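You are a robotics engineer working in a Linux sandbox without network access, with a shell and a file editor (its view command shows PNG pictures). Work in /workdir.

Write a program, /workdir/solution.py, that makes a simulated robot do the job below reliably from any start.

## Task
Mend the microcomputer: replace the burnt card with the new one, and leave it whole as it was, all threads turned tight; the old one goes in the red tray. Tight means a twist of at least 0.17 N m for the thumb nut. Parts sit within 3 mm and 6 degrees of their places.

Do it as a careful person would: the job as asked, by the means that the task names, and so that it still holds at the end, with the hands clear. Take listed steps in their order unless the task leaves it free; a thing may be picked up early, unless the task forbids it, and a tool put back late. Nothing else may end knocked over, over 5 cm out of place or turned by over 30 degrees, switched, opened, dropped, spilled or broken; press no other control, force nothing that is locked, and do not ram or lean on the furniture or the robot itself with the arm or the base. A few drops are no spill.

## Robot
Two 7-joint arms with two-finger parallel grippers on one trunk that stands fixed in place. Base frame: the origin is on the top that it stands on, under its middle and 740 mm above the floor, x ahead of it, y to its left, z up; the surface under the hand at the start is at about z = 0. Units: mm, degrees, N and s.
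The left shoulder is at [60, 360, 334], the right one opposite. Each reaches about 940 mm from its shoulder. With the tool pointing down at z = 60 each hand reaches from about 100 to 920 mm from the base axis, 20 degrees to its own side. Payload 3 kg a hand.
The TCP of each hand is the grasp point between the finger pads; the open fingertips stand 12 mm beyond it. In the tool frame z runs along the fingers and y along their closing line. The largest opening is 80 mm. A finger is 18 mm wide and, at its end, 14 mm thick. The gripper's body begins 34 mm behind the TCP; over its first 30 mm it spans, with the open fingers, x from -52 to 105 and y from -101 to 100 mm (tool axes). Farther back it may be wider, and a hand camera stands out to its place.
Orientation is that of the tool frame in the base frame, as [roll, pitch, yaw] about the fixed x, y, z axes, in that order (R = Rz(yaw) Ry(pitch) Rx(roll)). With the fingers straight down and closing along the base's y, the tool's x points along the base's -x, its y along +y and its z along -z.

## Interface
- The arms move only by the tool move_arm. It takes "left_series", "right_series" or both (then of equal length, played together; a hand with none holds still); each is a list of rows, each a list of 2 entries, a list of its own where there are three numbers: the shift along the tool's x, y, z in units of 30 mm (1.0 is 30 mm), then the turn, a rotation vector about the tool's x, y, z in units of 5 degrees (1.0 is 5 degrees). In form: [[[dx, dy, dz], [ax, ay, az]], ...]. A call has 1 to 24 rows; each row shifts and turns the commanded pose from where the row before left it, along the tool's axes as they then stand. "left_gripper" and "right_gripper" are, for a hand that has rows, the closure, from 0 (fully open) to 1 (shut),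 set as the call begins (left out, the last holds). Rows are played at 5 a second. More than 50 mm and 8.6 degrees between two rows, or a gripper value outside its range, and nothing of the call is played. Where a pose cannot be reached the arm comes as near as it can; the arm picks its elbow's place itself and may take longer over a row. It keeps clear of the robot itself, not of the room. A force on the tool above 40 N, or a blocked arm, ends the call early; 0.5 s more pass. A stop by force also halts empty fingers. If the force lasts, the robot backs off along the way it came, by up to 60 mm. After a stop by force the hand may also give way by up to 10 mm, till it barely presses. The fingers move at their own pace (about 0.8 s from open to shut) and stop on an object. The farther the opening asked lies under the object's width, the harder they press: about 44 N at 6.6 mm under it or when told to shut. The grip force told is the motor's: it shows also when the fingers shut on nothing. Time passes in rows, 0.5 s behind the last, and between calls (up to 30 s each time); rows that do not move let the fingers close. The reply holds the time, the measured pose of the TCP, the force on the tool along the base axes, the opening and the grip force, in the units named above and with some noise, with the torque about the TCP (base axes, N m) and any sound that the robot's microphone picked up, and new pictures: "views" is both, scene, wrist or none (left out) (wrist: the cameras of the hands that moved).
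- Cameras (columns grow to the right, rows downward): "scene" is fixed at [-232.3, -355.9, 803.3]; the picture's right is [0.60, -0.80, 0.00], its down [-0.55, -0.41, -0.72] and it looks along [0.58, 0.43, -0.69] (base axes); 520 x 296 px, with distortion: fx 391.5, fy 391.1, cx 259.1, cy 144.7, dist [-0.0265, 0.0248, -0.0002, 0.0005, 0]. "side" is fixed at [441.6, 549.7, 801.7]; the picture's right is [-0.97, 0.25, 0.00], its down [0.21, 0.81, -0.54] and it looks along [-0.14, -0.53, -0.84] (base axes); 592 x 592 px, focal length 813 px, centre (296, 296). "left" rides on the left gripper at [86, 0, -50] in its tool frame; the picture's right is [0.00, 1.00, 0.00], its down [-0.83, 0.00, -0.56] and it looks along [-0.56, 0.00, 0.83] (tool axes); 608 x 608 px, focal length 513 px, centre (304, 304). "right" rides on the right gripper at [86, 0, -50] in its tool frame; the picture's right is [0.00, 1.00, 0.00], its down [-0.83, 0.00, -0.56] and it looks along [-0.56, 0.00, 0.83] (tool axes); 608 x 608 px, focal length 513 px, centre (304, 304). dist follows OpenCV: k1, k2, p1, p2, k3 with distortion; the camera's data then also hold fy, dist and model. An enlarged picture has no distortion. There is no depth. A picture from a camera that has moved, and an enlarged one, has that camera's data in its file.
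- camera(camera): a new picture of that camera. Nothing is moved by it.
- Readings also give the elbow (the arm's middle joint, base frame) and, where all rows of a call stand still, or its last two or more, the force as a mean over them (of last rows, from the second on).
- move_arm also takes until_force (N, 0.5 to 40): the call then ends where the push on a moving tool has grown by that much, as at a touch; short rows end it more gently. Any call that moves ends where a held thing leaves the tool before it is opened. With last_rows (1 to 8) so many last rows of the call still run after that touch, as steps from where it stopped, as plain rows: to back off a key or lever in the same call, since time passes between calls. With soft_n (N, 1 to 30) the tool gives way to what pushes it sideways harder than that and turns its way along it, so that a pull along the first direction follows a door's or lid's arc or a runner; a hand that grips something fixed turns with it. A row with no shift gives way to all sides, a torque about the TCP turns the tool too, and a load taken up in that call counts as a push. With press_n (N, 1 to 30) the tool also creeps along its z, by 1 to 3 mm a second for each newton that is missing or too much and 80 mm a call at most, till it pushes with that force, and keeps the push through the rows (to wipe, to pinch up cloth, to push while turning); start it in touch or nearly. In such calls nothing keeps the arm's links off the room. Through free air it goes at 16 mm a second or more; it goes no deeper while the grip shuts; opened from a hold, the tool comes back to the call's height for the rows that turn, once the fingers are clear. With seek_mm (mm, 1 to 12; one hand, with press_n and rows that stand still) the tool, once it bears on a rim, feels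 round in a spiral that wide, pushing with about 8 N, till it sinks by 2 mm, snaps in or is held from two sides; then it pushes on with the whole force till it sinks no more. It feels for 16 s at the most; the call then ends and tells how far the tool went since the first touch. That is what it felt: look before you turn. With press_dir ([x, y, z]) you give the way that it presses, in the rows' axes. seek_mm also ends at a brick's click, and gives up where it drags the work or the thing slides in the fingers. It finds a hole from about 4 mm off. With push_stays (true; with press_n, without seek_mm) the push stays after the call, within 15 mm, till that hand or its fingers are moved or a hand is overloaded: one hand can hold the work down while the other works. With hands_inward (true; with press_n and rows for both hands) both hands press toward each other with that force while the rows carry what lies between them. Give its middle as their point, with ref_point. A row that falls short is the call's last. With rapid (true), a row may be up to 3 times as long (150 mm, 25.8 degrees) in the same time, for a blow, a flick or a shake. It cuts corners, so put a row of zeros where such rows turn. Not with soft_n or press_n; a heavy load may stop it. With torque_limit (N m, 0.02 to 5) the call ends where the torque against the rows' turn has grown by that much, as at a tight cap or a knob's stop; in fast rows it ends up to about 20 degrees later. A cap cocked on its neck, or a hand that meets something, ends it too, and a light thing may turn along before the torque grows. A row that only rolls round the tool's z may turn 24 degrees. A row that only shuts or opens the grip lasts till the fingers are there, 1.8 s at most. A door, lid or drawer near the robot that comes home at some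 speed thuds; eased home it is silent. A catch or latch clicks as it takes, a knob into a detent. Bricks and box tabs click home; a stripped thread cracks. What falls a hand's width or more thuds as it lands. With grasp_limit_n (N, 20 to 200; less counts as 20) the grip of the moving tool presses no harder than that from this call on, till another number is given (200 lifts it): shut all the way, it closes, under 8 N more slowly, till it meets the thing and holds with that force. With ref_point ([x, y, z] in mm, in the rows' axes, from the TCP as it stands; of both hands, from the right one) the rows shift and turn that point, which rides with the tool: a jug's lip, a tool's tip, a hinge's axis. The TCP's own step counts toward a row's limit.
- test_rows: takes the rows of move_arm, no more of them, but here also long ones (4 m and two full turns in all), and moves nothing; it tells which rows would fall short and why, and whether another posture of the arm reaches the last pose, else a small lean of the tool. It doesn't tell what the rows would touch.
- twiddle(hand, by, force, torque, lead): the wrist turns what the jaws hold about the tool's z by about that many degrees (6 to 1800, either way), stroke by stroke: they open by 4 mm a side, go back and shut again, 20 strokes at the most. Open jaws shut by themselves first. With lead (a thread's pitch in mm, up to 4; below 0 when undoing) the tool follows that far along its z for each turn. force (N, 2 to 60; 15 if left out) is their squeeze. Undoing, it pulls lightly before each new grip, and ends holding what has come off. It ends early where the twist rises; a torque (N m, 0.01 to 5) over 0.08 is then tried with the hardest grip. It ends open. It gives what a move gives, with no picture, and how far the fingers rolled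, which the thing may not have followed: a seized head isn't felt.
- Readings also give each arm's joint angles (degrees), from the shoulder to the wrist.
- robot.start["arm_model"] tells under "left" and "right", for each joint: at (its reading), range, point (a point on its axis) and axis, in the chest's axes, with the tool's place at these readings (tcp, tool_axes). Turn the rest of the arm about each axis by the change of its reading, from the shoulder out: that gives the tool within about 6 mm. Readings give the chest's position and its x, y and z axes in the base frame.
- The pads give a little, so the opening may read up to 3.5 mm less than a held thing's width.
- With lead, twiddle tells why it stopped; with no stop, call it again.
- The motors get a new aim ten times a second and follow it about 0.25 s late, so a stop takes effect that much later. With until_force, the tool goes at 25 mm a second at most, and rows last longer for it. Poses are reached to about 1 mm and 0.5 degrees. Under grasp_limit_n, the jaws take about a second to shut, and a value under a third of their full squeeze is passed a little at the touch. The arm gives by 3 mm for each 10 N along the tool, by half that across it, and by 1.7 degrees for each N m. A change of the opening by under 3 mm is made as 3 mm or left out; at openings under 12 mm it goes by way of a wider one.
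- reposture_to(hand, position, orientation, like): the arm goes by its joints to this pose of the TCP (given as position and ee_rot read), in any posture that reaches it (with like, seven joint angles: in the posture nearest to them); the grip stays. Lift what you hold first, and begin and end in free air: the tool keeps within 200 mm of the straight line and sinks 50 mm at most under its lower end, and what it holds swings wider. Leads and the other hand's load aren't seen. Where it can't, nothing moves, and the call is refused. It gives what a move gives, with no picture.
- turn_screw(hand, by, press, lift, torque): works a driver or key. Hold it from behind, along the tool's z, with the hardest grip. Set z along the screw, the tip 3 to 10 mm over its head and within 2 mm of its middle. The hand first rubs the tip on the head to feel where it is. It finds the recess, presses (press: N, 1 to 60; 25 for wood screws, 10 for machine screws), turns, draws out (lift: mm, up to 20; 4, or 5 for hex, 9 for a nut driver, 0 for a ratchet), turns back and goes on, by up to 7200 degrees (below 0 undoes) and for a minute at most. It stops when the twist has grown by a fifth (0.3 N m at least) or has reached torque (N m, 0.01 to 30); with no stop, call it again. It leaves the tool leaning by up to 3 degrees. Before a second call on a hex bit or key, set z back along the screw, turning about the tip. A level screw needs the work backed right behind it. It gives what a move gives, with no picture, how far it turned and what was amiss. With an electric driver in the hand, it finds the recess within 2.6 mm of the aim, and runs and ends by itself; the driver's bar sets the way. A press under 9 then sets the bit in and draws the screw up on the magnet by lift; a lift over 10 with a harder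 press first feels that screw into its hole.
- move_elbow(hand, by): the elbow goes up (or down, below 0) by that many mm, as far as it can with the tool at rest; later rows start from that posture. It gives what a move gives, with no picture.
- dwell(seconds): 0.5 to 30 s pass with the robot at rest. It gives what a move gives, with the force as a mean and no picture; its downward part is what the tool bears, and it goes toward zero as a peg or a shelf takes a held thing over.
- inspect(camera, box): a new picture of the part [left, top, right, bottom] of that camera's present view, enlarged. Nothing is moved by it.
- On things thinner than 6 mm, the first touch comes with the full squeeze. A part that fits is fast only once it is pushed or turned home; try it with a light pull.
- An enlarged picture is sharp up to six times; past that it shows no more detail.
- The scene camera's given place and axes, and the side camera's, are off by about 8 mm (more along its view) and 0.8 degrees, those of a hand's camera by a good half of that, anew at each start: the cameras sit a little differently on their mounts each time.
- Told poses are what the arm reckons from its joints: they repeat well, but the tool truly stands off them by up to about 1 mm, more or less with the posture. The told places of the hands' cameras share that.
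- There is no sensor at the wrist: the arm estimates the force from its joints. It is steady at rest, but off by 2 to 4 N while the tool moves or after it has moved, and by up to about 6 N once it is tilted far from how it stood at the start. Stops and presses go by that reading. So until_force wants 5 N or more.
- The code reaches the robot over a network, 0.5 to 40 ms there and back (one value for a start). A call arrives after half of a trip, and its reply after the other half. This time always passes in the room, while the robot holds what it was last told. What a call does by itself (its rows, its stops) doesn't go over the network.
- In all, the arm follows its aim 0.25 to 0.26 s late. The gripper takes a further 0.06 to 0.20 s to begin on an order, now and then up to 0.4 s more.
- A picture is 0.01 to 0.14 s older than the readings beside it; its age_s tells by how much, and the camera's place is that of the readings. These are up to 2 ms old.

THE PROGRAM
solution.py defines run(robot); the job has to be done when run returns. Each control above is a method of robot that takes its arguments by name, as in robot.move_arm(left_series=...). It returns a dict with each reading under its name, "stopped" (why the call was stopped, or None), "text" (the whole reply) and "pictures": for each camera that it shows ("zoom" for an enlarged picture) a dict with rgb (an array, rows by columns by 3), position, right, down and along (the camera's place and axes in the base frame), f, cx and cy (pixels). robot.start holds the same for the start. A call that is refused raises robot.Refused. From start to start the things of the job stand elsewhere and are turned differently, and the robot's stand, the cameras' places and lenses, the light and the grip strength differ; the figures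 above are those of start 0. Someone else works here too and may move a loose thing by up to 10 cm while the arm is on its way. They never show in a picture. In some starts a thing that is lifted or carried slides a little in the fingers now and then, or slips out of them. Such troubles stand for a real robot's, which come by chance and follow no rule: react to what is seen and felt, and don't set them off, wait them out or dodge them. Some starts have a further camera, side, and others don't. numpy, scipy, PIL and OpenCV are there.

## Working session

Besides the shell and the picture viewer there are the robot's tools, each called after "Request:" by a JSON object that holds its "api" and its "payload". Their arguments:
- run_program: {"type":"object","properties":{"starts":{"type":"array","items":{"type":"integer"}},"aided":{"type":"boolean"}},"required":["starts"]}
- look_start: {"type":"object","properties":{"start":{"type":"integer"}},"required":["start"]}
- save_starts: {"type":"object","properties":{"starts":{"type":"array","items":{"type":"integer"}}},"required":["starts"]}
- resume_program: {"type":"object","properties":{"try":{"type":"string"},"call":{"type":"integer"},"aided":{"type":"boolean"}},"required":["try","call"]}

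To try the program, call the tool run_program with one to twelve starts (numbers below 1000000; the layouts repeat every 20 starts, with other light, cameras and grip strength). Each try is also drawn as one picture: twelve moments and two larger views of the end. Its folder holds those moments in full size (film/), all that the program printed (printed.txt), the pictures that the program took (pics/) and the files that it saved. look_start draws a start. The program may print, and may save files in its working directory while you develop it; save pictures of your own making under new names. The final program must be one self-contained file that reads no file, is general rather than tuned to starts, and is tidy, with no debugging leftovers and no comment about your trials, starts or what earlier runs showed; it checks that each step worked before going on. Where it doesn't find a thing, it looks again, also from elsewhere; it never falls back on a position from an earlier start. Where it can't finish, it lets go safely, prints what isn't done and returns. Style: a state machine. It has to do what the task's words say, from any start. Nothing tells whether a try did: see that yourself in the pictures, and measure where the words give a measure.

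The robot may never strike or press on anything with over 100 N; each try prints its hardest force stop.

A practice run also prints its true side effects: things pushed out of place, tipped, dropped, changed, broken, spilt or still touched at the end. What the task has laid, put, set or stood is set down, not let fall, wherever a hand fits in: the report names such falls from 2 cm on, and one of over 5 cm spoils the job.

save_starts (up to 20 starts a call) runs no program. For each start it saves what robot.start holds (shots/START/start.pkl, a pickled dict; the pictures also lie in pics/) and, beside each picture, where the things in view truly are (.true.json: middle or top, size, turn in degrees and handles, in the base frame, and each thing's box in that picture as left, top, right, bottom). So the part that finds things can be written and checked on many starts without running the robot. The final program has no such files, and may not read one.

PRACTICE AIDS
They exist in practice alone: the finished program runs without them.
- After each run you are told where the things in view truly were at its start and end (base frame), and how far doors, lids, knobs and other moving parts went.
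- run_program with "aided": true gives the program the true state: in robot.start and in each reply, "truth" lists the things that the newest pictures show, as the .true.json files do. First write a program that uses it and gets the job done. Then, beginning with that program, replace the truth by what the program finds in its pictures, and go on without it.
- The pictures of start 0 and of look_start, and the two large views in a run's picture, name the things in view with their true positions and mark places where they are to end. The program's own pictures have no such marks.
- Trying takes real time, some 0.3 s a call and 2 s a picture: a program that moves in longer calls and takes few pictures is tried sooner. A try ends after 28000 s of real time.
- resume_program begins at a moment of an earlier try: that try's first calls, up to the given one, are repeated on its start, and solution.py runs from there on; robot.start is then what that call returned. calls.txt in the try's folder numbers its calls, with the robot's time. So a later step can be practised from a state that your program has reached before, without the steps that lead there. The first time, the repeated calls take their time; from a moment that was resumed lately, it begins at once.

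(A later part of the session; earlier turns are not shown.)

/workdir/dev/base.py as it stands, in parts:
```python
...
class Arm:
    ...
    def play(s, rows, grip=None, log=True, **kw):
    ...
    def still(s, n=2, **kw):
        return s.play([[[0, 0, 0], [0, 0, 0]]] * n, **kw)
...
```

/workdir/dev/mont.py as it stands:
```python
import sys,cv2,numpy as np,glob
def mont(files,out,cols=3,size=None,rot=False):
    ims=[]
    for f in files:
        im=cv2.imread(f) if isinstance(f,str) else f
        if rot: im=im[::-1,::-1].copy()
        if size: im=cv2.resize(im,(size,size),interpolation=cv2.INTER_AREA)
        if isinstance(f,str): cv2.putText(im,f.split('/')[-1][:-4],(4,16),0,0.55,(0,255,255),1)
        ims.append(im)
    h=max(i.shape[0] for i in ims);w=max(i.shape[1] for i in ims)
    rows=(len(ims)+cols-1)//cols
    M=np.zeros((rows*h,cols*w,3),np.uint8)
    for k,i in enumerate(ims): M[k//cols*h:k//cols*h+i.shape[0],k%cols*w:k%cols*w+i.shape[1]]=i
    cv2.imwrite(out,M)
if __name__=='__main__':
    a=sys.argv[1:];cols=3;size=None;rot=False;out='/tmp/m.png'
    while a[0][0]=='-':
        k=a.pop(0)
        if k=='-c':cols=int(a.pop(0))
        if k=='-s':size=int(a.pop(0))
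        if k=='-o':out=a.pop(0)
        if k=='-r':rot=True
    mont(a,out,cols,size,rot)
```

```bash
cd /workdir/runs; d=$(ls -d * | tail -1); cat $d/printed.txt | cut -c1-220; ls $d/pics/*.png
```

```text
  aim [276.6  62.9 171.8]
 t 201.9 right [276.4  62.9 172. ] [-179.3, -1.1, 2.1] F [-0.4  0.7 -1.1] T [0.02, 0.23, -0.11] w 22.9 g 26.4 q [-12.7, 10.5, 74.3, 142.2, -18.7, 35.2, -105.5] 
 t 204.6 right [277.1  63.1 171.5] [178.6, 0.4, 141.2] F [-1.3  1.   0. ] T [-0.16, -0.13, 0.04] w 22.9 g 26.6 q [-23.0, 83.8, 94.7, 135.6, -83.8, 88.4, -208.4] 
 t 205.3 right [277.1  63.1 171.5] [178.6, 0.4, 141.7] F [-0.4  0.5  0.2] T [-0.12, -0.03, 0.04] w 22.9 g 26.1 q [-23.0, 83.7, 94.6, 135.7, -83.7, 88.4, -208.9] 
 t 206.0 right [277.1  63.2 171.5] [178.6, 0.4, 141.7] F [-0.5  0.6  0. ] T [-0.19, -0.07, 0.05] w 22.9 g 26.5 q [-22.9, 84.5, 94.8, 135.6, -84.2, 89.1, -208.8] 
 t 206.7 right [277.1  63.1 171.5] [178.6, 0.4, 141.7] F [-0.4  0.6  0.2] T [-0.19, -0.06, 0.06] w 22.9 g 25.6 q [-22.9, 84.5, 94.8, 135.6, -84.2, 89.1, -208.8] 
 t 207.4 right [277.6  63.6 172. ] [178.6, 0.4, 141.7] F [-1.1 -0.4  1.1] T [-0.05, -0.05, 0.05] w 22.9 g 25.7 q [-22.9, 84.5, 94.9, 135.5, -84.1, 89.1, -208.9] 
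 t 208.1 right [277.9  63.9 172.1] [178.6, 0.4, 141.7] F [ 0.4 -1.2  0.6] T [0.0, 0.09, -0.01] w 22.9 g 26.5 q [-22.8, 85.3, 95.1, 135.5, -84.5, 89.8, -208.8] 
 t 208.8 right [278.8  64.6 171.8] [178.6, 0.4, 141.7] F [-0.7 -1.8  0. ] T [0.01, -0.06, -0.01] w 22.9 g 26.3 q [-22.7, 85.3, 95.0, 135.3, -84.5, 89.8, -208.9] 
  aim [170.  62. 170.]
 t 209.6 right [273.4  64.6 172.1] [178.7, 0.7, 142.6] F [-0.6 -0.8 -0.2] T [0.09, -0.01, -0.1] w 22.9 g 25.6 q [-20.6, 98.7, 98.5, 135.5, -91.6, 102.2, -208.7] 
  aim [200. 262. 170.]
 t 211.1 right [221.3 195.4 170.8] [179.4, 0.2, 146.8] F [-0.1 -0.8 -0.5] T [0.11, -0.12, 0.14] w 22.9 g 26.1 q [4.5, 98.6, 99.8, 114.9, -94.5, 102.3, -208.6] 
  aim [300. 290.  40.]
 t 211.8 right [221.  195.9 170. ] [179.4, 0.2, 146.7] F [-0.5 -0.6  0.5] T [-0.08, -0.06, 0.08] w 22.9 g 26.5 q [4.6, 98.7, 99.7, 114.8, -94.5, 102.2, -208.6] 
  aim [300. 290.  10.]
 t 213.1 right [224.9 201.3 158.5] [179.4, 0.5, 146.3] F [ 0.7 -2.2  0.6] T [0.22, 0.02, 0.08] w 22.9 g 26.1 q [5.1, 98.5, 98.3, 113.7, -95.4, 101.1, -208.7] 
 t 214.6 right [231.4 209.  145.2] [179.3, 0.3, 145.5] F [-0.3 -2.4 -0.5] T [0.28, -0.05, 0.01] w 22.9 g 25.6 q [5.1, 91.9, 93.2, 111.8, -91.3, 93.7, -208.8] 
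t: 214.6
right hand out of reach, approached as far as the arm can: row 5 (row 5: joint 7 at its end (1 is at the shoulder); short by 6.0 mm and 0.0 degrees)
right joints allow a turn about the tool's z of: [320.0, 0.0]
   TRUE thumb nut [232.0, 209.0, 138.0] 55.0 2 [129.0, 147.0]
   TRUE thumb nut [280.0, -81.0, 114.0] -89.0 0 [105.0, 122.0]
 t 215.9 right [231.4 209.  145.2] [179.3, 0.3, 145.5] F [-0.4 -2.4 -0.4] T [0.27, -0.07, 0.01] w 40.0 g 0.0 q [5.1, 91.9, 93.2, 111.8, -91.4, 93.7, -208.8] 
  aim [231.4 209.  195.2]
 t 216.9 right [231.2 208.8 195. ] [179.1, 0.3, 145.5] F [-0.4 -0.2 -0.8] T [0.02, 0.17, -0.13] w 40.0 g 0.1 q [5.6, 89.9, 98.2, 111.1, -87.9, 97.5, -208.8] 
   TRUE thumb nut [265.0, 215.0, 9.0] 145.0 180 [0.0, 17.0]
   TRUE thumb nut [280.0, -81.0, 114.0] -89.0 0 [105.0, 122.0]
  aim [300. 290. 200.]
 t 217.6 right [237.5 215.9 194.9] [179.2, 0.4, 144.5] F [0.1 0.4 0.9] T [-0.17, 0.03, -0.02] w 40.0 g 0.1 q [6.3, 87.7, 97.0, 109.1, -86.5, 95.8, -208.8] 
  aim [280. -81. 200.]
 t 218.4 right [238.8 190.9 195. ] [179.1, 0.5, 145.4] F [-0.9 -1.7 -0.3] T [0.23, 0.05, -0.15] w 40.0 g 0.1 q [3.9, 98.7, 103.0, 114.3, -93.9, 105.4, -208.9] 
  aim [280. -81. 140.]
 t 219.6 right [240.6 168.1 190.9] [179.1, 0.6, 145.9] F [-1.3  1.2  0.4] T [-0.19, 0.19, 0.02] w 32.9 g 0.1 q [0.0, 98.9, 102.2, 118.7, -93.2, 105.1, -208.8] 
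  aim [280. -81. 120.]
 t 222.3 right [253.6  75.2 164.3] [179.0, 1.0, 145.4] F [-0.8 -1.6  0.1] T [0.09, 0.1, -0.03] w 32.9 g 0.1 q [-17.8, 98.6, 97.5, 135.2, -92.1, 101.7, -209.0] 
 t 223.6 right [255.2  47.6 156.9] [178.9, 1.0, 144.5] F [ 0.6 -1.5 -1.9] T [0.13, 0.18, -0.06] w 32.9 g 0.1 q [-23.2, 98.6, 96.1, 139.9, -92.3, 100.8, -208.6] 
  aim [280. -81. 120.]
 t 224.3 right [255.3  47.6 157. ] [178.9, 1.0, 144.5] F [ 0.5 -1.5 -1.9] T [0.11, 0.16, -0.05] w 32.9 g 0.1 q [-23.2, 98.6, 96.2, 139.8, -92.3, 100.9, -208.6] 
 t 225.8 right [255.6  47.4 156.7] [179.2, -1.3, 44.3] F [ 0.7 -0.9 -0.1] T [-0.03, 0.07, 0.02] w 32.9 g 0.1 q [-24.7, 79.9, 92.5, 140.1, -83.0, 84.1, -109.1] 
  aim [280. -81. 120.]
 t 227.1 right [279.8 -81.2 120.4] [179.9, -0.1, 60.4] F [ 0.  -0.6  0.4] T [0.1, 0.16, 0.07] w 32.9 g 0.1 q [-51.9, 82.1, 88.9, 156.8, -88.1, 82.4, -135.8] 
 t 228.4 right [281.2 -81.9 120.1] [179.6, 0.1, 60.2] F [ 4.  -3.4  0.6] T [-0.25, 0.17, 0.15] w 24.4 g 25.9 q [-51.9, 82.0, 88.9, 156.7, -88.0, 82.6, -135.6] 
 t 229.8 right [280.1 -82.  120.1] [-179.8, 0.3, 133.4] F [-2.5 -8.3 -0.5] T [-0.02, 0.2, 0.0] w 24.4 g 25.7 q [-51.8, 78.4, 89.0, 156.7, -86.3, 79.3, -208.9] 
  aim [280.1 -82.  121.6]
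 t 230.5 right [280.2 -81.8 120.3] [-179.8, 0.4, 133.4] F [-2.6 -5.7 -3.2] T [-0.05, 0.18, 0.01] w 24.4 g 25.7 q [-51.7, 78.4, 89.0, 156.7, -86.2, 79.4, -208.9] 
  aim [280.2 -81.8 121.8]
 t 231.2 right [280.4 -81.4 121.3] [-179.7, 0.3, 133.4] F [-3.2 -5.  -4.4] T [0.04, 0.03, -0.06] w 24.4 g 26.0 q [-51.6, 79.6, 89.1, 156.5, -86.5, 80.5, -208.9] 
   TRUE thumb nut [265.0, 215.0, 9.0] 145.0 180 [0.0, 17.0]
   TRUE thumb nut [284.0, -85.0, 115.0] -29.0 0 [106.0, 124.0]
  aim [280.4 -81.4 118.3]
 t 231.9 right [280.5 -82.1 120.1] [-179.9, 0.3, 133.3] F [-4.2 -7.8  1.2] T [0.12, -0.26, 0.02] w 24.4 g 25.5 q [-51.9, 79.6, 89.0, 156.7, -86.9, 80.3, -208.8] 
 t 233.3 right [280.4 -82.1 120.1] [-180.0, 0.3, 133.5] F [-2.9 -0.4  0.8] T [0.09, -0.1, 0.02] w 32.2 g 0.1 q [-51.9, 79.5, 89.0, 156.8, -86.9, 80.2, -209.0] 
 t 235.6 right [280.1 -82.2 120. ] [179.9, -0.5, -66.9] F [-2.3 -8.3 -0.3] T [0.0, 0.18, 0.22] w 32.9 g 2.9 q [-51.6, 73.9, 89.0, 156.8, -84.3, 75.3, -8.8] 
  aim [280.   -81.   120.55]
 t 239.3 right [283.  -76.3 123. ] [-179.7, -0.8, 60.3] F [6.8 6.2 4.4] T [0.06, 0.19, -0.2] w 31.8 g 0.1 q [-51.6, 78.0, 89.1, 156.3, -86.4, 77.9, -136.0] 
 t 241.2 right [280.6 -78.5 121. ] [-179.9, -0.4, 60.1] F [-0.2 -0.2  1.7] T [0.12, 0.17, 0.01] w 0.0 g 0.0 q [-51.6, 77.8, 88.9, 156.6, -86.3, 78.0, -135.6] 
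 t 242.5 right [281.7 -77.6 120.8] [179.6, -0.1, 133.4] F [-0.6  0.5 -0.1] T [-0.12, -0.06, -0.06] w 0.0 g 0.0 q [-51.3, 78.1, 88.8, 156.3, -86.5, 78.3, -208.8] 
  aim [281.7 -77.6 122.3]
 t 243.2 right [281.6 -77.  122.4] [179.6, -0.2, 133.2] F [0.  0.7 0. ] T [-0.22, -0.05, -0.07] w 0.0 g 0.0 q [-51.4, 78.9, 89.1, 156.3, -86.5, 79.1, -208.6] 
  aim [281.6 -77.  123.9]
 t 243.9 right [282.2 -78.2 124.2] [179.6, -0.1, 133.2] F [-1.   0.2  1.5] T [-0.14, 0.02, -0.06] w 0.0 g 0.1 q [-51.7, 79.5, 89.5, 156.4, -86.5, 79.8, -208.8] 
   TRUE thumb nut [265.0, 215.0, 9.0] 145.0 180 [0.0, 17.0]
   TRUE thumb nut [253.0, -85.0, 114.0] -120.0 0 [105.0, 122.0]
  aim [282.2 -78.2 121.2]
 t 244.7 right [281.7 -77.3 121.4] [179.6, -0.2, 133.2] F [-0.3 -0.2  1.9] T [0.06, 0.06, 0.13] w 0.0 g 0.1 q [-51.4, 79.4, 88.9, 156.3, -86.9, 79.5, -208.6] 
 t 245.8 right [283.6 -76.9 122.1] [179.5, -0.1, 133.1] F [3.8 3.2 3.4] T [0.15, -0.09, 0.12] w 31.4 g 0.0 q [-51.3, 79.4, 89.0, 156.1, -86.9, 79.6, -208.7] 
 t 248.2 right [283.3 -77.7 121.6] [-179.6, 0.2, -67.3] F [ 3.1 -1.   1. ] T [-0.04, -0.04, 0.06] w 31.4 g 0.1 q [-51.3, 74.0, 89.0, 156.3, -84.7, 74.8, -8.5] 
  aim [280.  -81.  121.1]
 t 251.9 right [278.6 -80.6 120.8] [-179.7, 0.2, 60.8] F [2.1 0.8 0. ] T [0.01, 0.24, -0.04] w 31.8 g 0.0 q [-51.7, 78.1, 89.0, 156.7, -85.8, 78.6, -136.4] 
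 t 253.8 right [278.2 -81.2 121. ] [-179.9, 0.2, 60.8] F [1.  0.1 0.5] T [0.08, 0.18, -0.1] w 0.0 g 8.7 q [-51.8, 77.9, 89.0, 156.9, -85.9, 78.6, -136.3] 
 t 255.5 right [278.1 -81.1 120.9] [-179.8, 0.0, 133.6] F [ 0.6 -0.3  0.3] T [0.02, 0.04, -0.04] w 0.0 g 8.3 q [-52.0, 89.3, 88.8, 156.8, -90.6, 88.9, -208.8] 
  aim [278.1 -81.1 122.4]
 t 256.2 right [278.  -80.9 122.6] [-179.9, 0.0, 133.6] F [ 1.7  0.  -0.7] T [-0.04, 0.32, -0.07] w 0.0 g 8.5 q [-52.0, 87.5, 89.2, 156.8, -89.6, 87.4, -208.8] 
  aim [278.  -80.9 124.1]
 t 256.9 right [278.1 -81.  123.9] [-179.9, -0.1, 133.6] F [1.5 0.8 0.9] T [-0.04, 0.33, -0.15] w 0.0 g 7.7 q [-52.0, 86.3, 89.5, 156.8, -88.9, 86.4, -208.8] 
   TRUE thumb nut [265.0, 215.0, 9.0] 145.0 180 [0.0, 17.0]
   TRUE thumb nut [241.0, -83.0, 114.0] -106.0 0 [106.0, 123.0]
  aim [278.1 -81.  120.9]
 t 257.6 right [278.  -80.9 121. ] [-179.8, 0.0, 133.6] F [-0.5 -1.1 -0.1] T [0.22, 0.12, 0.06] w 0.0 g 8.9 q [-51.8, 84.9, 89.0, 156.8, -88.8, 85.0, -208.7] 
 t 258.8 right [278.  -80.9 121. ] [-179.8, 0.0, 133.6] F [-0.5 -1.1 -0.1] T [0.22, 0.11, 0.06] w 31.8 g 0.1 q [-51.8, 84.9, 89.0, 156.8, -88.8, 85.0, -208.7] 
 t 261.2 right [278.9 -81.3 121.1] [179.8, 0.0, -66.9] F [ 1.2 -1.9 -1. ] T [-0.1, 0.02, 0.1] w 31.8 g 0.1 q [-51.8, 75.5, 89.1, 156.8, -84.8, 76.4, -8.8] 
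004_start0/pics/038_right.png
004_start0/pics/040_zoom.png
004_start0/pics/054_right.png
004_start0/pics/057_right.png
004_start0/pics/071_right.png
004_start0/pics/081_right.png
004_start0/pics/091_right.png
```

```bash
cd /workdir/dev; cat > kin.py <<'E'
import numpy as np, pickle, json
from scipy.spatial.transform import Rotation as Rot
from scipy.optimize import least_squares
def down(yaw=0.0, tilt=0.0):
    return (Rot.from_euler('z', yaw, degrees=True) * Rot.from_euler('xyz', [180, 0, 180], degrees=True) * Rot.from_euler('y', tilt, degrees=True)).as_matrix()
class Kin:
    def __init__(s,start,hand):
        m=start['arm_model'][hand]
        s.at=np.array(m['at']);s.rng=np.array(m['range']);s.pt=np.array(m['point'])+start['chest position'];s.ax=np.array(m['axis'])
        s.ax/=np.linalg.norm(s.ax,axis=1)[:,None]
        s.tcp=np.array(m['tcp'])+start['chest position'];s.R=np.array(m['tool_axes']).T
    def fk(s,q):
        R=np.eye(3);t=np.zeros(3);pts=[]
        Rs=Rot.from_rotvec(s.ax*np.radians(q-s.at)[:,None]).as_matrix()
        for i in range(7):
            pts.append(R@s.pt[i]+t)
            t=t+R@(s.pt[i]-Rs[i]@s.pt[i]);R=R@Rs[i]
        return R@s.tcp+t,R@s.R,np.array(pts)
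    def ik(s,p,R,like,w=0.02):
        def res(q):
            a,b,_=s.fk(q)
            return np.r_[a-p,200*Rot.from_matrix(b@R.T).as_rotvec(),w*(q-like)*[1,1,1,.2,1,.2,.1]]
        r=least_squares(res,np.clip(like,s.rng[:,0]+3,s.rng[:,1]-3),bounds=(s.rng[:,0]+2,s.rng[:,1]-2))
        return r.x,np.linalg.norm(r.fun[:6])
def truth(s):
    T={}
    for c in ['scene','side','left','right']:
        for x in json.load(open(f'/workdir/shots/{s}/pics/000_{c}.true.json'))['things']:
            n=x['name']
            if n=='leaflet' and x['centre'][1]<-300:n='leaflet2'
            T[n]=(np.array(x.get('centre',x.get('top'))),x['yaw'])
    return T
if __name__=='__main__':
    np.set_printoptions(precision=0,suppress=True,linewidth=200)
    for s in range(20):
        st=pickle.load(open(f'/workdir/shots/{s}/start.pkl','rb'))
        K={h:Kin(st,h) for h in('left','right')}
        T=truth(s);c=T['cage lid'][0];n,ny=T['new card'];t=T['red tray'][0]
        like=np.array([25,0,30,145,0,35,0.])
        out=[]
        for h,p,yaw in [('right',[n[0],n[1],78],ny+180),('right',[n[0],n[1],78],ny+90),('left',[n[0],n[1],78],ny+90),('right',[c[0],c[1]-72,120],90),('right',[t[0],t[1],70],0)]:
            q,e=K[h].ik(np.array(p),down(yaw),like)
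            out.append(f'{q} {e:.0f}')
        print(s,' | '.join(out))
E
python3 kin.py
```

```text
0 [ 43.  28.  23. 124. -21.  31. -15.] 0 | [ 43.  28.  23. 124. -21.  31.  75.] 0 | [-26.  -6.  80. 172.  32.  11.  29.] 0 | [ 26.  -6.  28. 164.   8.  21. -44.] 0 | [-76.  45.  83. 172. -89.  44.  92.] 2
1 [ 57.  28.  29. 126. -26.  31.  21.] 0 | [ 57.  28.  28. 126. -26.  31. 111.] 0 | [ 20. -77. 101. 172.  90.  83.  24.] 60 | [ 37.  -7.  36. 165.  12.  21. -28.] 0 | [-43.  49.  80. 172. -83.  50. 117.] 40
2 [ 51.  37.  23. 110. -22.  38.  -0.] 0 | [ 51.  37.  23. 110. -22.  38.  89.] 0 | [-28. -64.  99. 172.  90.  66. -19.] 30 | [ 28.   7.  30. 149.  -8.  25. -25.] 0 | [ 30.   4.  29. 169. -12.   8.  70.] 0
3 [ 47.  23.  27. 136. -23.  26.   8.] 0 | [ 47.  23.  27. 136. -23.  26.  98.] 0 | [ -2. -39.  93. 172.  83.  39.   6.] 0 | [ 34. -11.  29. 169.  15.  21. -41.] 0 | [-19. -57. 102. 172.  90.  60.  -6.] 43
4 [ 50.  27.  26. 127. -24.  30. -10.] 0 | [ 50.  27.  26. 127. -24.  30.  80.] 0 | [ -5. -62.  98. 172.  90.  64.  20.] 26 | [ 26.  -6.  28. 164.   8.  21. -44.] 0 | [-21. -48.  99. 172.  90.  48.  -9.] 11
5 [ 48.  26.  26. 129. -23.  29. -14.] 0 | [ 48.  26.  25. 129. -23.  29.  75.] 0 | [ -7. -57.  97. 172.  90.  57.  19.] 12 | [ 34. -11.  29. 169.  14.  21. -41.] 0 | [-76.  46.  82. 172. -89.  45.  92.] 3
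6 [ 49.  24.  27. 133. -24.  27.  -7.] 0 | [ 49.  24.  27. 133. -24.  27.  83.] 0 | [  2. -59.  98. 172.  90.  60.  26.] 17 | [ 26.  -6.  28. 164.   8.  21. -44.] 0 | [-31.   2.  56. 172. -14.   7.  39.] 0
7 [ 49.  24.  27. 134. -24.  27.  18.] 0 | [ 49.  24.  27. 134. -24.  27. 108.] 0 | [  3. -58.  97. 172.  90.  59.   2.] 15 | [ 28.   7.  30. 149.  -8.  25. -25.] 0 | [ 26.   4.  25. 168. -11.   9.  62.] 0
8 [ 48.  19.  29. 142. -24.  23.  24.] 0 | [ 48.  19.  29. 142. -24.  23. 113.] 0 | [  5. -22.  90. 172.  71.  23.  10.] 0 | [  1. -32.  71. 172.  60.  36. -76.] 0 | [-95.  -4. 162. 172. 124.  -2. -57.] 17
9 [ 50.  31.  25. 121. -23.  33.  21.] 0 | [ 51.  31.  25. 121. -23.  33. 111.] 0 | [-13. -65.  99. 172.  90.  68. -21.] 34 | [ 37.  -7.  36. 165.  12.  21. -28.] 0 | [-43.  27.  84. 172. -79.  28. 117.] 5
10 [ 50.  25.  28. 133. -25.  27. -21.] 0 | [ 51.  25.  28. 133. -25.  27.  69.] 0 | [  5. -61.  98. 172.  90.  63.  45.] 25 | [ 28.   7.  30. 149.  -8.  25. -25.] 0 | [ 31.   1.  35. 172.  -7.   7.  73.] 0
11 [ 41.  28.  22. 125. -20.  30.  10.] 0 | [ 41.  28.  21. 125. -20.  30. 100.] 0 | [ 18.   2.  22. 167.  -4.  11.  22.] 0 | [ 26.  -6.  28. 164.   8.  21. -44.] 0 | [-50.   4.  74. 172. -32.   8.  56.] 0
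12 [ 48.  35.  22. 113. -22.  36. -30.] 0 | [ 48.  35.  22. 113. -21.  36.  60.] 0 | [-29. -53.  96. 172.  89.  53.   6.] 4 | [ 30.  -4.  34. 162.   6.  22. -32.] 0 | [-56.  13.  83. 172. -63.  14.  90.] 0
13 [ 46.  35.  22. 112. -21.  36. -27.] 0 | [ 46.  35.  22. 112. -21.  36.  63.] 0 | [-36. -15.  88. 172.  60.  17.  11.] 0 | [ 26.   0.  31. 157.  -0.  23. -34.] 0 | [ 17.   5.  17. 166.  -8.   9.  42.] 0
14 [ 49.  23.  28. 135. -24.  26.  45.] 0 | [ 81.  20.  -0. 136.   0.  24. 117.] 0 | [  6. -58.  97. 172.  90.  59. -20.] 15 | [ 34. -11.  29. 169.  15.  21. -41.] 0 | [-74.  15.  84. 172. -68.  16.  77.] 0
15 [ 53.  27.  28. 129. -25.  29.   6.] 0 | [ 53.  27.  28. 129. -25.  29.  96.] 0 | [  8. -69. 100. 172.  90.  73.  23.] 43 | [ 29. -17.  48. 172.  33.  23. -46.] 0 | [  2.  10.  82. 172. 123. -12. -39.] 0
16 [ 52.  29.  27. 125. -25.  31.  -1.] 0 | [ 52.  29.  26. 125. -25.  31.  88.] 0 | [  0. -70. 100. 172.  90.  74.  20.] 45 | [ 28.   7.  30. 149.  -8.  25. -25.] 0 | [ 23.   8.  18. 161. -12.  12.  52.] 0
17 [ 45.  36.  21. 111. -20.  37.  25.] 0 | [ 46.  36.  21. 111. -20.  37. 115.] 0 | [-40.  -6.  81. 172.  34.  11. -28.] 0 | [ 30.  -4.  34. 162.   6.  22. -31.] 0 | [ 18.   3.  20. 170.  -7.   8.  44.] 0
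18 [ 51.  20.  30. 140. -25.  24.  51.] 0 | [ 96.  18. -10. 141.   8.  22. 117.] 0 | [ 17. -56.  97. 172.  90.  56. -11.] 10 | [ 30.   3.  35. 154.  -5.  24. -21.] 0 | [ 25.   4.  24. 168. -11.   9.  59.] 0
19 [ 52.  42.  21.  99. -21.  43.  -9.] 0 | [ 52.  42.  21.  99. -21.  43.  81.] 0 | [-40. -60.  98. 172.  90.  62. -26.] 22 | [ 30.   3.  35. 154.  -5.  24. -21.] 0 | [162.   9. -80. 172.  56.  11.  27.] 1
```

```bash
cd /workdir/dev; cat > pio.py <<'E'
import json,cv2,numpy as np
def load(path):
    path=path[:-4] if path.endswith('.png') else path
    d=json.load(open(path+'.json'))
    for k in('position','right','down','along'): d[k]=np.array(d[k])
    d['rgb']=cv2.imread(path+'.png')[:,:,::-1].copy()
    return d
E
cat > t1.py <<'E'
from pio import *
from mont import mont
def ortho(d,z,x0,x1,y0,y1,res):
    xs=np.arange(x1,x0,-res);ys=np.arange(y1,y0,-res)
    X,Y=np.meshgrid(xs,ys,indexing='ij')
    P=np.stack([X,Y,np.full_like(X,z)],-1)-d['position']
    w=P@d['along'];u=d['f']*(P@d['right'])/w+d['cx']-.5;v=d['f']*(P@d['down'])/w+d['cy']-.5
    return cv2.remap(d['rgb'][:,:,::-1],u.astype('f4'),v.astype('f4'),cv2.INTER_CUBIC)
ims=[ortho(load(f'../runs/003_start0/pics/{n}_right'),105,220,340,-110,90,0.2) for n in('008','012','015')]
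ims.append(ortho(load(f'../runs/002_start0/pics/012_left'),105,220,340,-110,90,0.2))
mont(ims,'/tmp/m.png',2)
E
python3 t1.py
```

```text
(no output)
```

View /tmp/m.png

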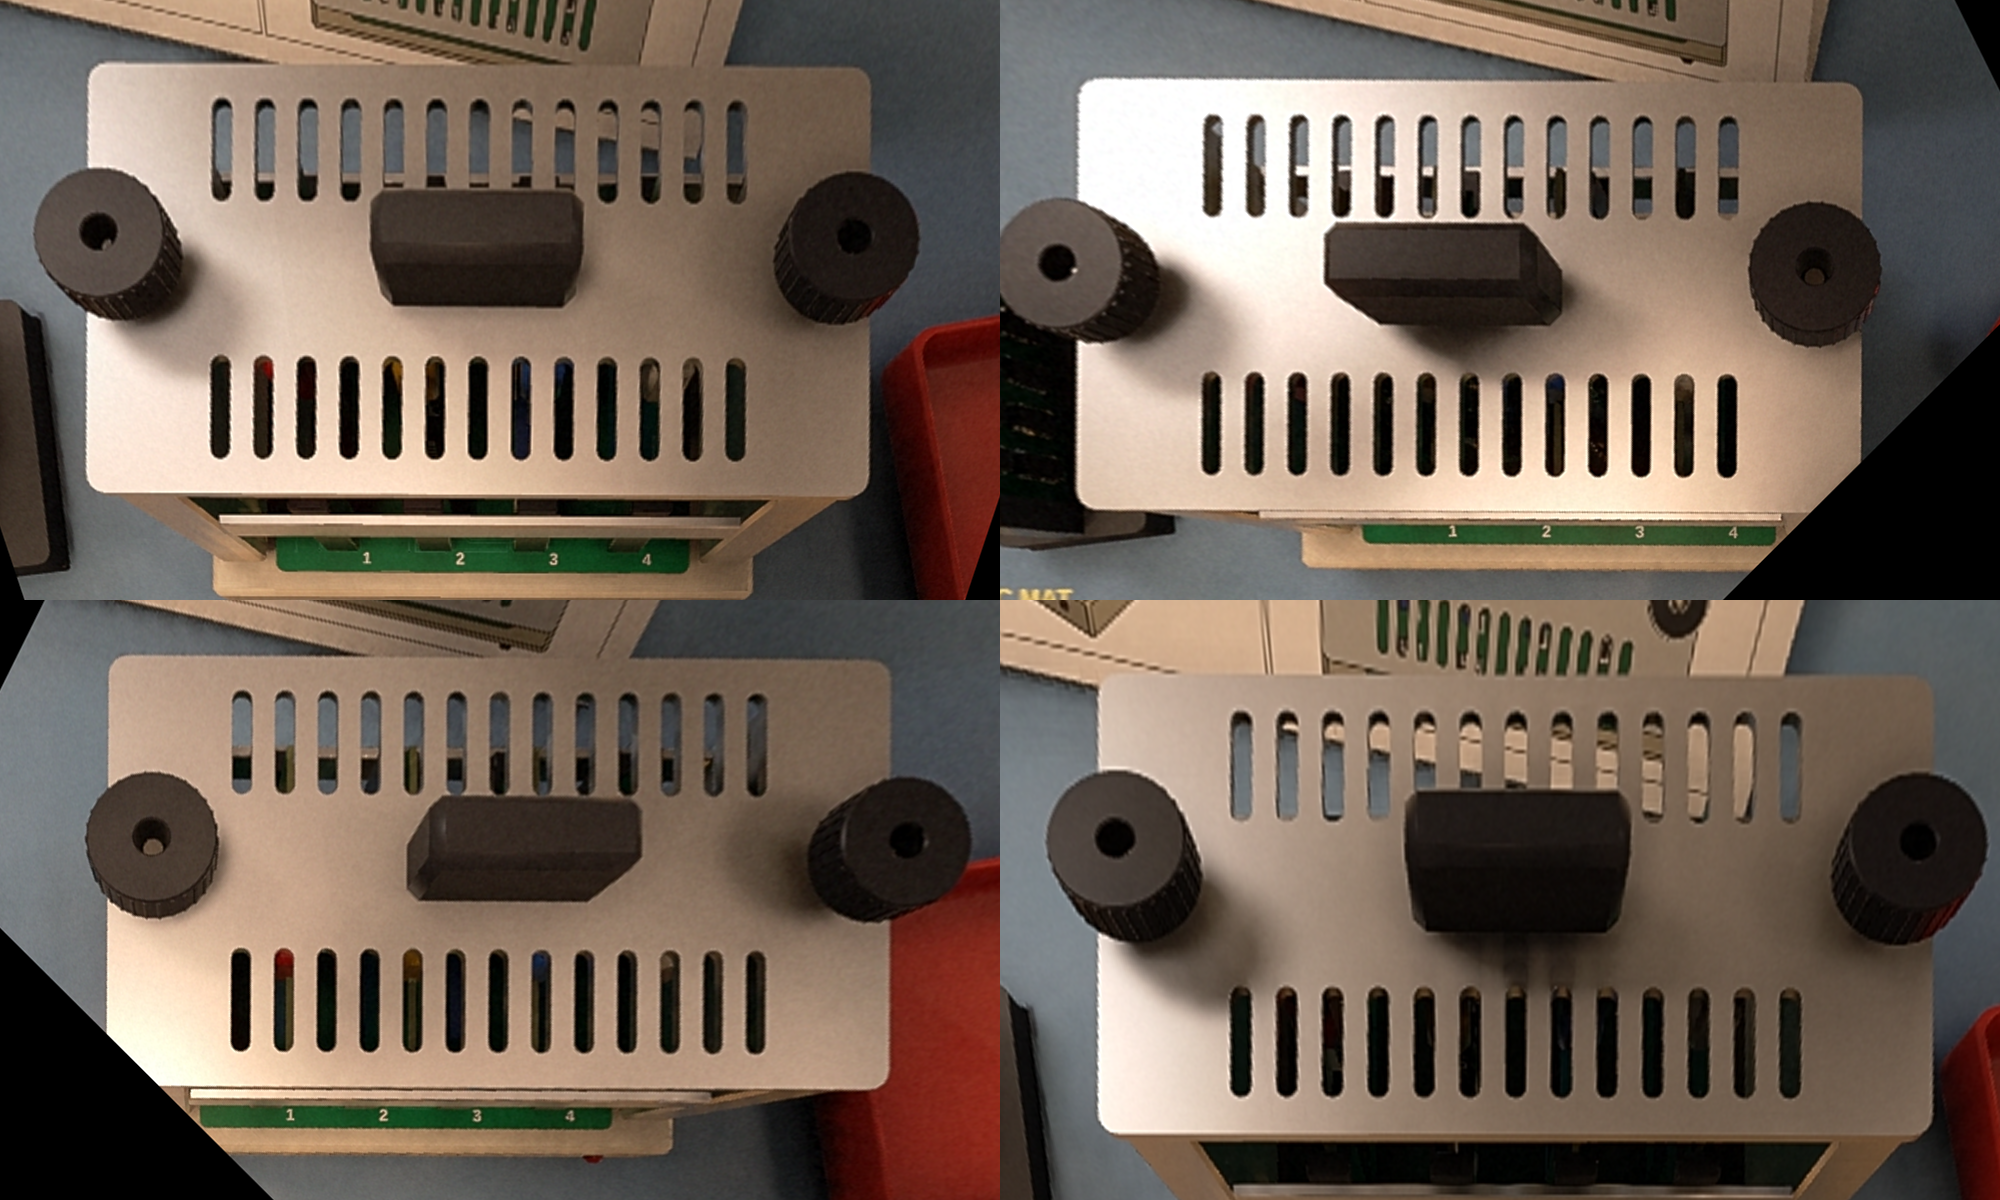

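```bash
cd /workdir/dev; cat > e4.py <<'E'
def short(r):
    t = [l for l in r['text'].split('\n') if not l.startswith(('left_', 'right_', 'chest', 't:')) and 'allow a turn' not in l]
    if t: print('   >>', t)
TR = {}
def upd(r):
    for t in r['truth']:
        if t['name'] != 'leaflet': TR[t['name']] = t
    return r
def tr(A, tag, *names):
    r = upd(A.robot.camera(camera=A.hand))
    for t in r['truth']:
        if any(n in t['name'] for n in names): print('   TRUE', tag, t['name'], t.get('centre'), t.get('yaw'), t.get('tilt'), t.get('foot_top_z'), 'rel', np.round(A.R.T @ (np.array(t['centre']) - A.p)))
def go(A, *a, **k):
    A.go(*a, **k); short(A.r)
    if 'out of reach' in A.r['text']: raise RuntimeError('reach')
def roll(A, deg, **kw):
    n = int(np.ceil(abs(deg) / 23.9))
    A.play([[[0, 0, 0], [0, 0, deg / n / 5]]] * n, **kw); short(A.r)
def run(robot):
    upd(robot.start)
    L = Arm(robot, 'left'); A = Arm(robot, 'right')
    go(L, [L.p[0], L.p[1], 420]); go(A, [A.p[0], A.p[1], 420])
    go(A, [350, -540, 420])
    go(L, [273, 15, 430], down(0, 34))
    tr(L, 'survey')
    c = np.array(TR['cage lid']['centre'])
    go(L, [c[0], c[1], 220], down(0)); tr(L, 'cal')
    roll(L, 90); tr(L, 'cal')
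    roll(L, 90); tr(L, 'cal')
    roll(L, -90)
    t = np.array(TR['red tray'].get('top', TR['red tray'].get('centre')))
    go(L, [t[0], t[1] + 40, 220], down(-90)); tr(L, 'tray')
    go(L, [t[0], t[1] + 40, 300], down(-45))
    go(L, [350, 200, 420], down(0))
    go(L, [350, 540, 420], down(0))
    go(A, [350, -100, 420])
    go(A, [c[0], c[1], 220], down(0)); tr(A, 'cal')
    roll(A, -90); tr(A, 'cal')
    roll(A, -90); tr(A, 'cal')
    roll(A, 90)
    n = np.array(TR['new card']['centre']); yaw = TR['new card']['yaw'] + 180
    go(A, [n[0], n[1], 200], down(yaw), grip=0.35); tr(A, 'card', 'new card')
    go(A, [n[0], n[1], 130], down(yaw)); tr(A, 'card', 'new card')
    go(A, [n[0], n[1], 95], down(yaw), step=20); tr(A, 'card', 'new card')
    go(A, [n[0], n[1], 86], down(yaw), step=10)
    go(A, [n[0], n[1], 70], down(yaw), step=1, until_force=5); tr(A, 'touch', 'new card')
    z = A.p[2] + 1
    go(A, [n[0], n[1], z], down(yaw))
    A.still(1, grip=1.0, grasp_limit_n=40); tr(A, 'held', 'new card')
    go(A, [n[0], n[1], 140], down(yaw), step=10); tr(A, 'up', 'new card', 'stand')
    go(A, [n[0], n[1], 230], down(yaw))
    for k in range(2):
        go(A, [c[0], c[1], 230], down(90)); tr(A, 'carry', 'new card')
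        go(A, [n[0], n[1], 230], down(yaw))
    go(A, [n[0], n[1], 130], down(yaw)); tr(A, 'back', 'new card')
    go(A, [n[0], n[1], z], down(yaw), step=3, until_force=6)
    A.still(1, grip=0.4)
    go(A, [n[0], n[1], 200], down(yaw))
E
cat base.py e4.py > ../solution.py
```

```text
(no output)
```

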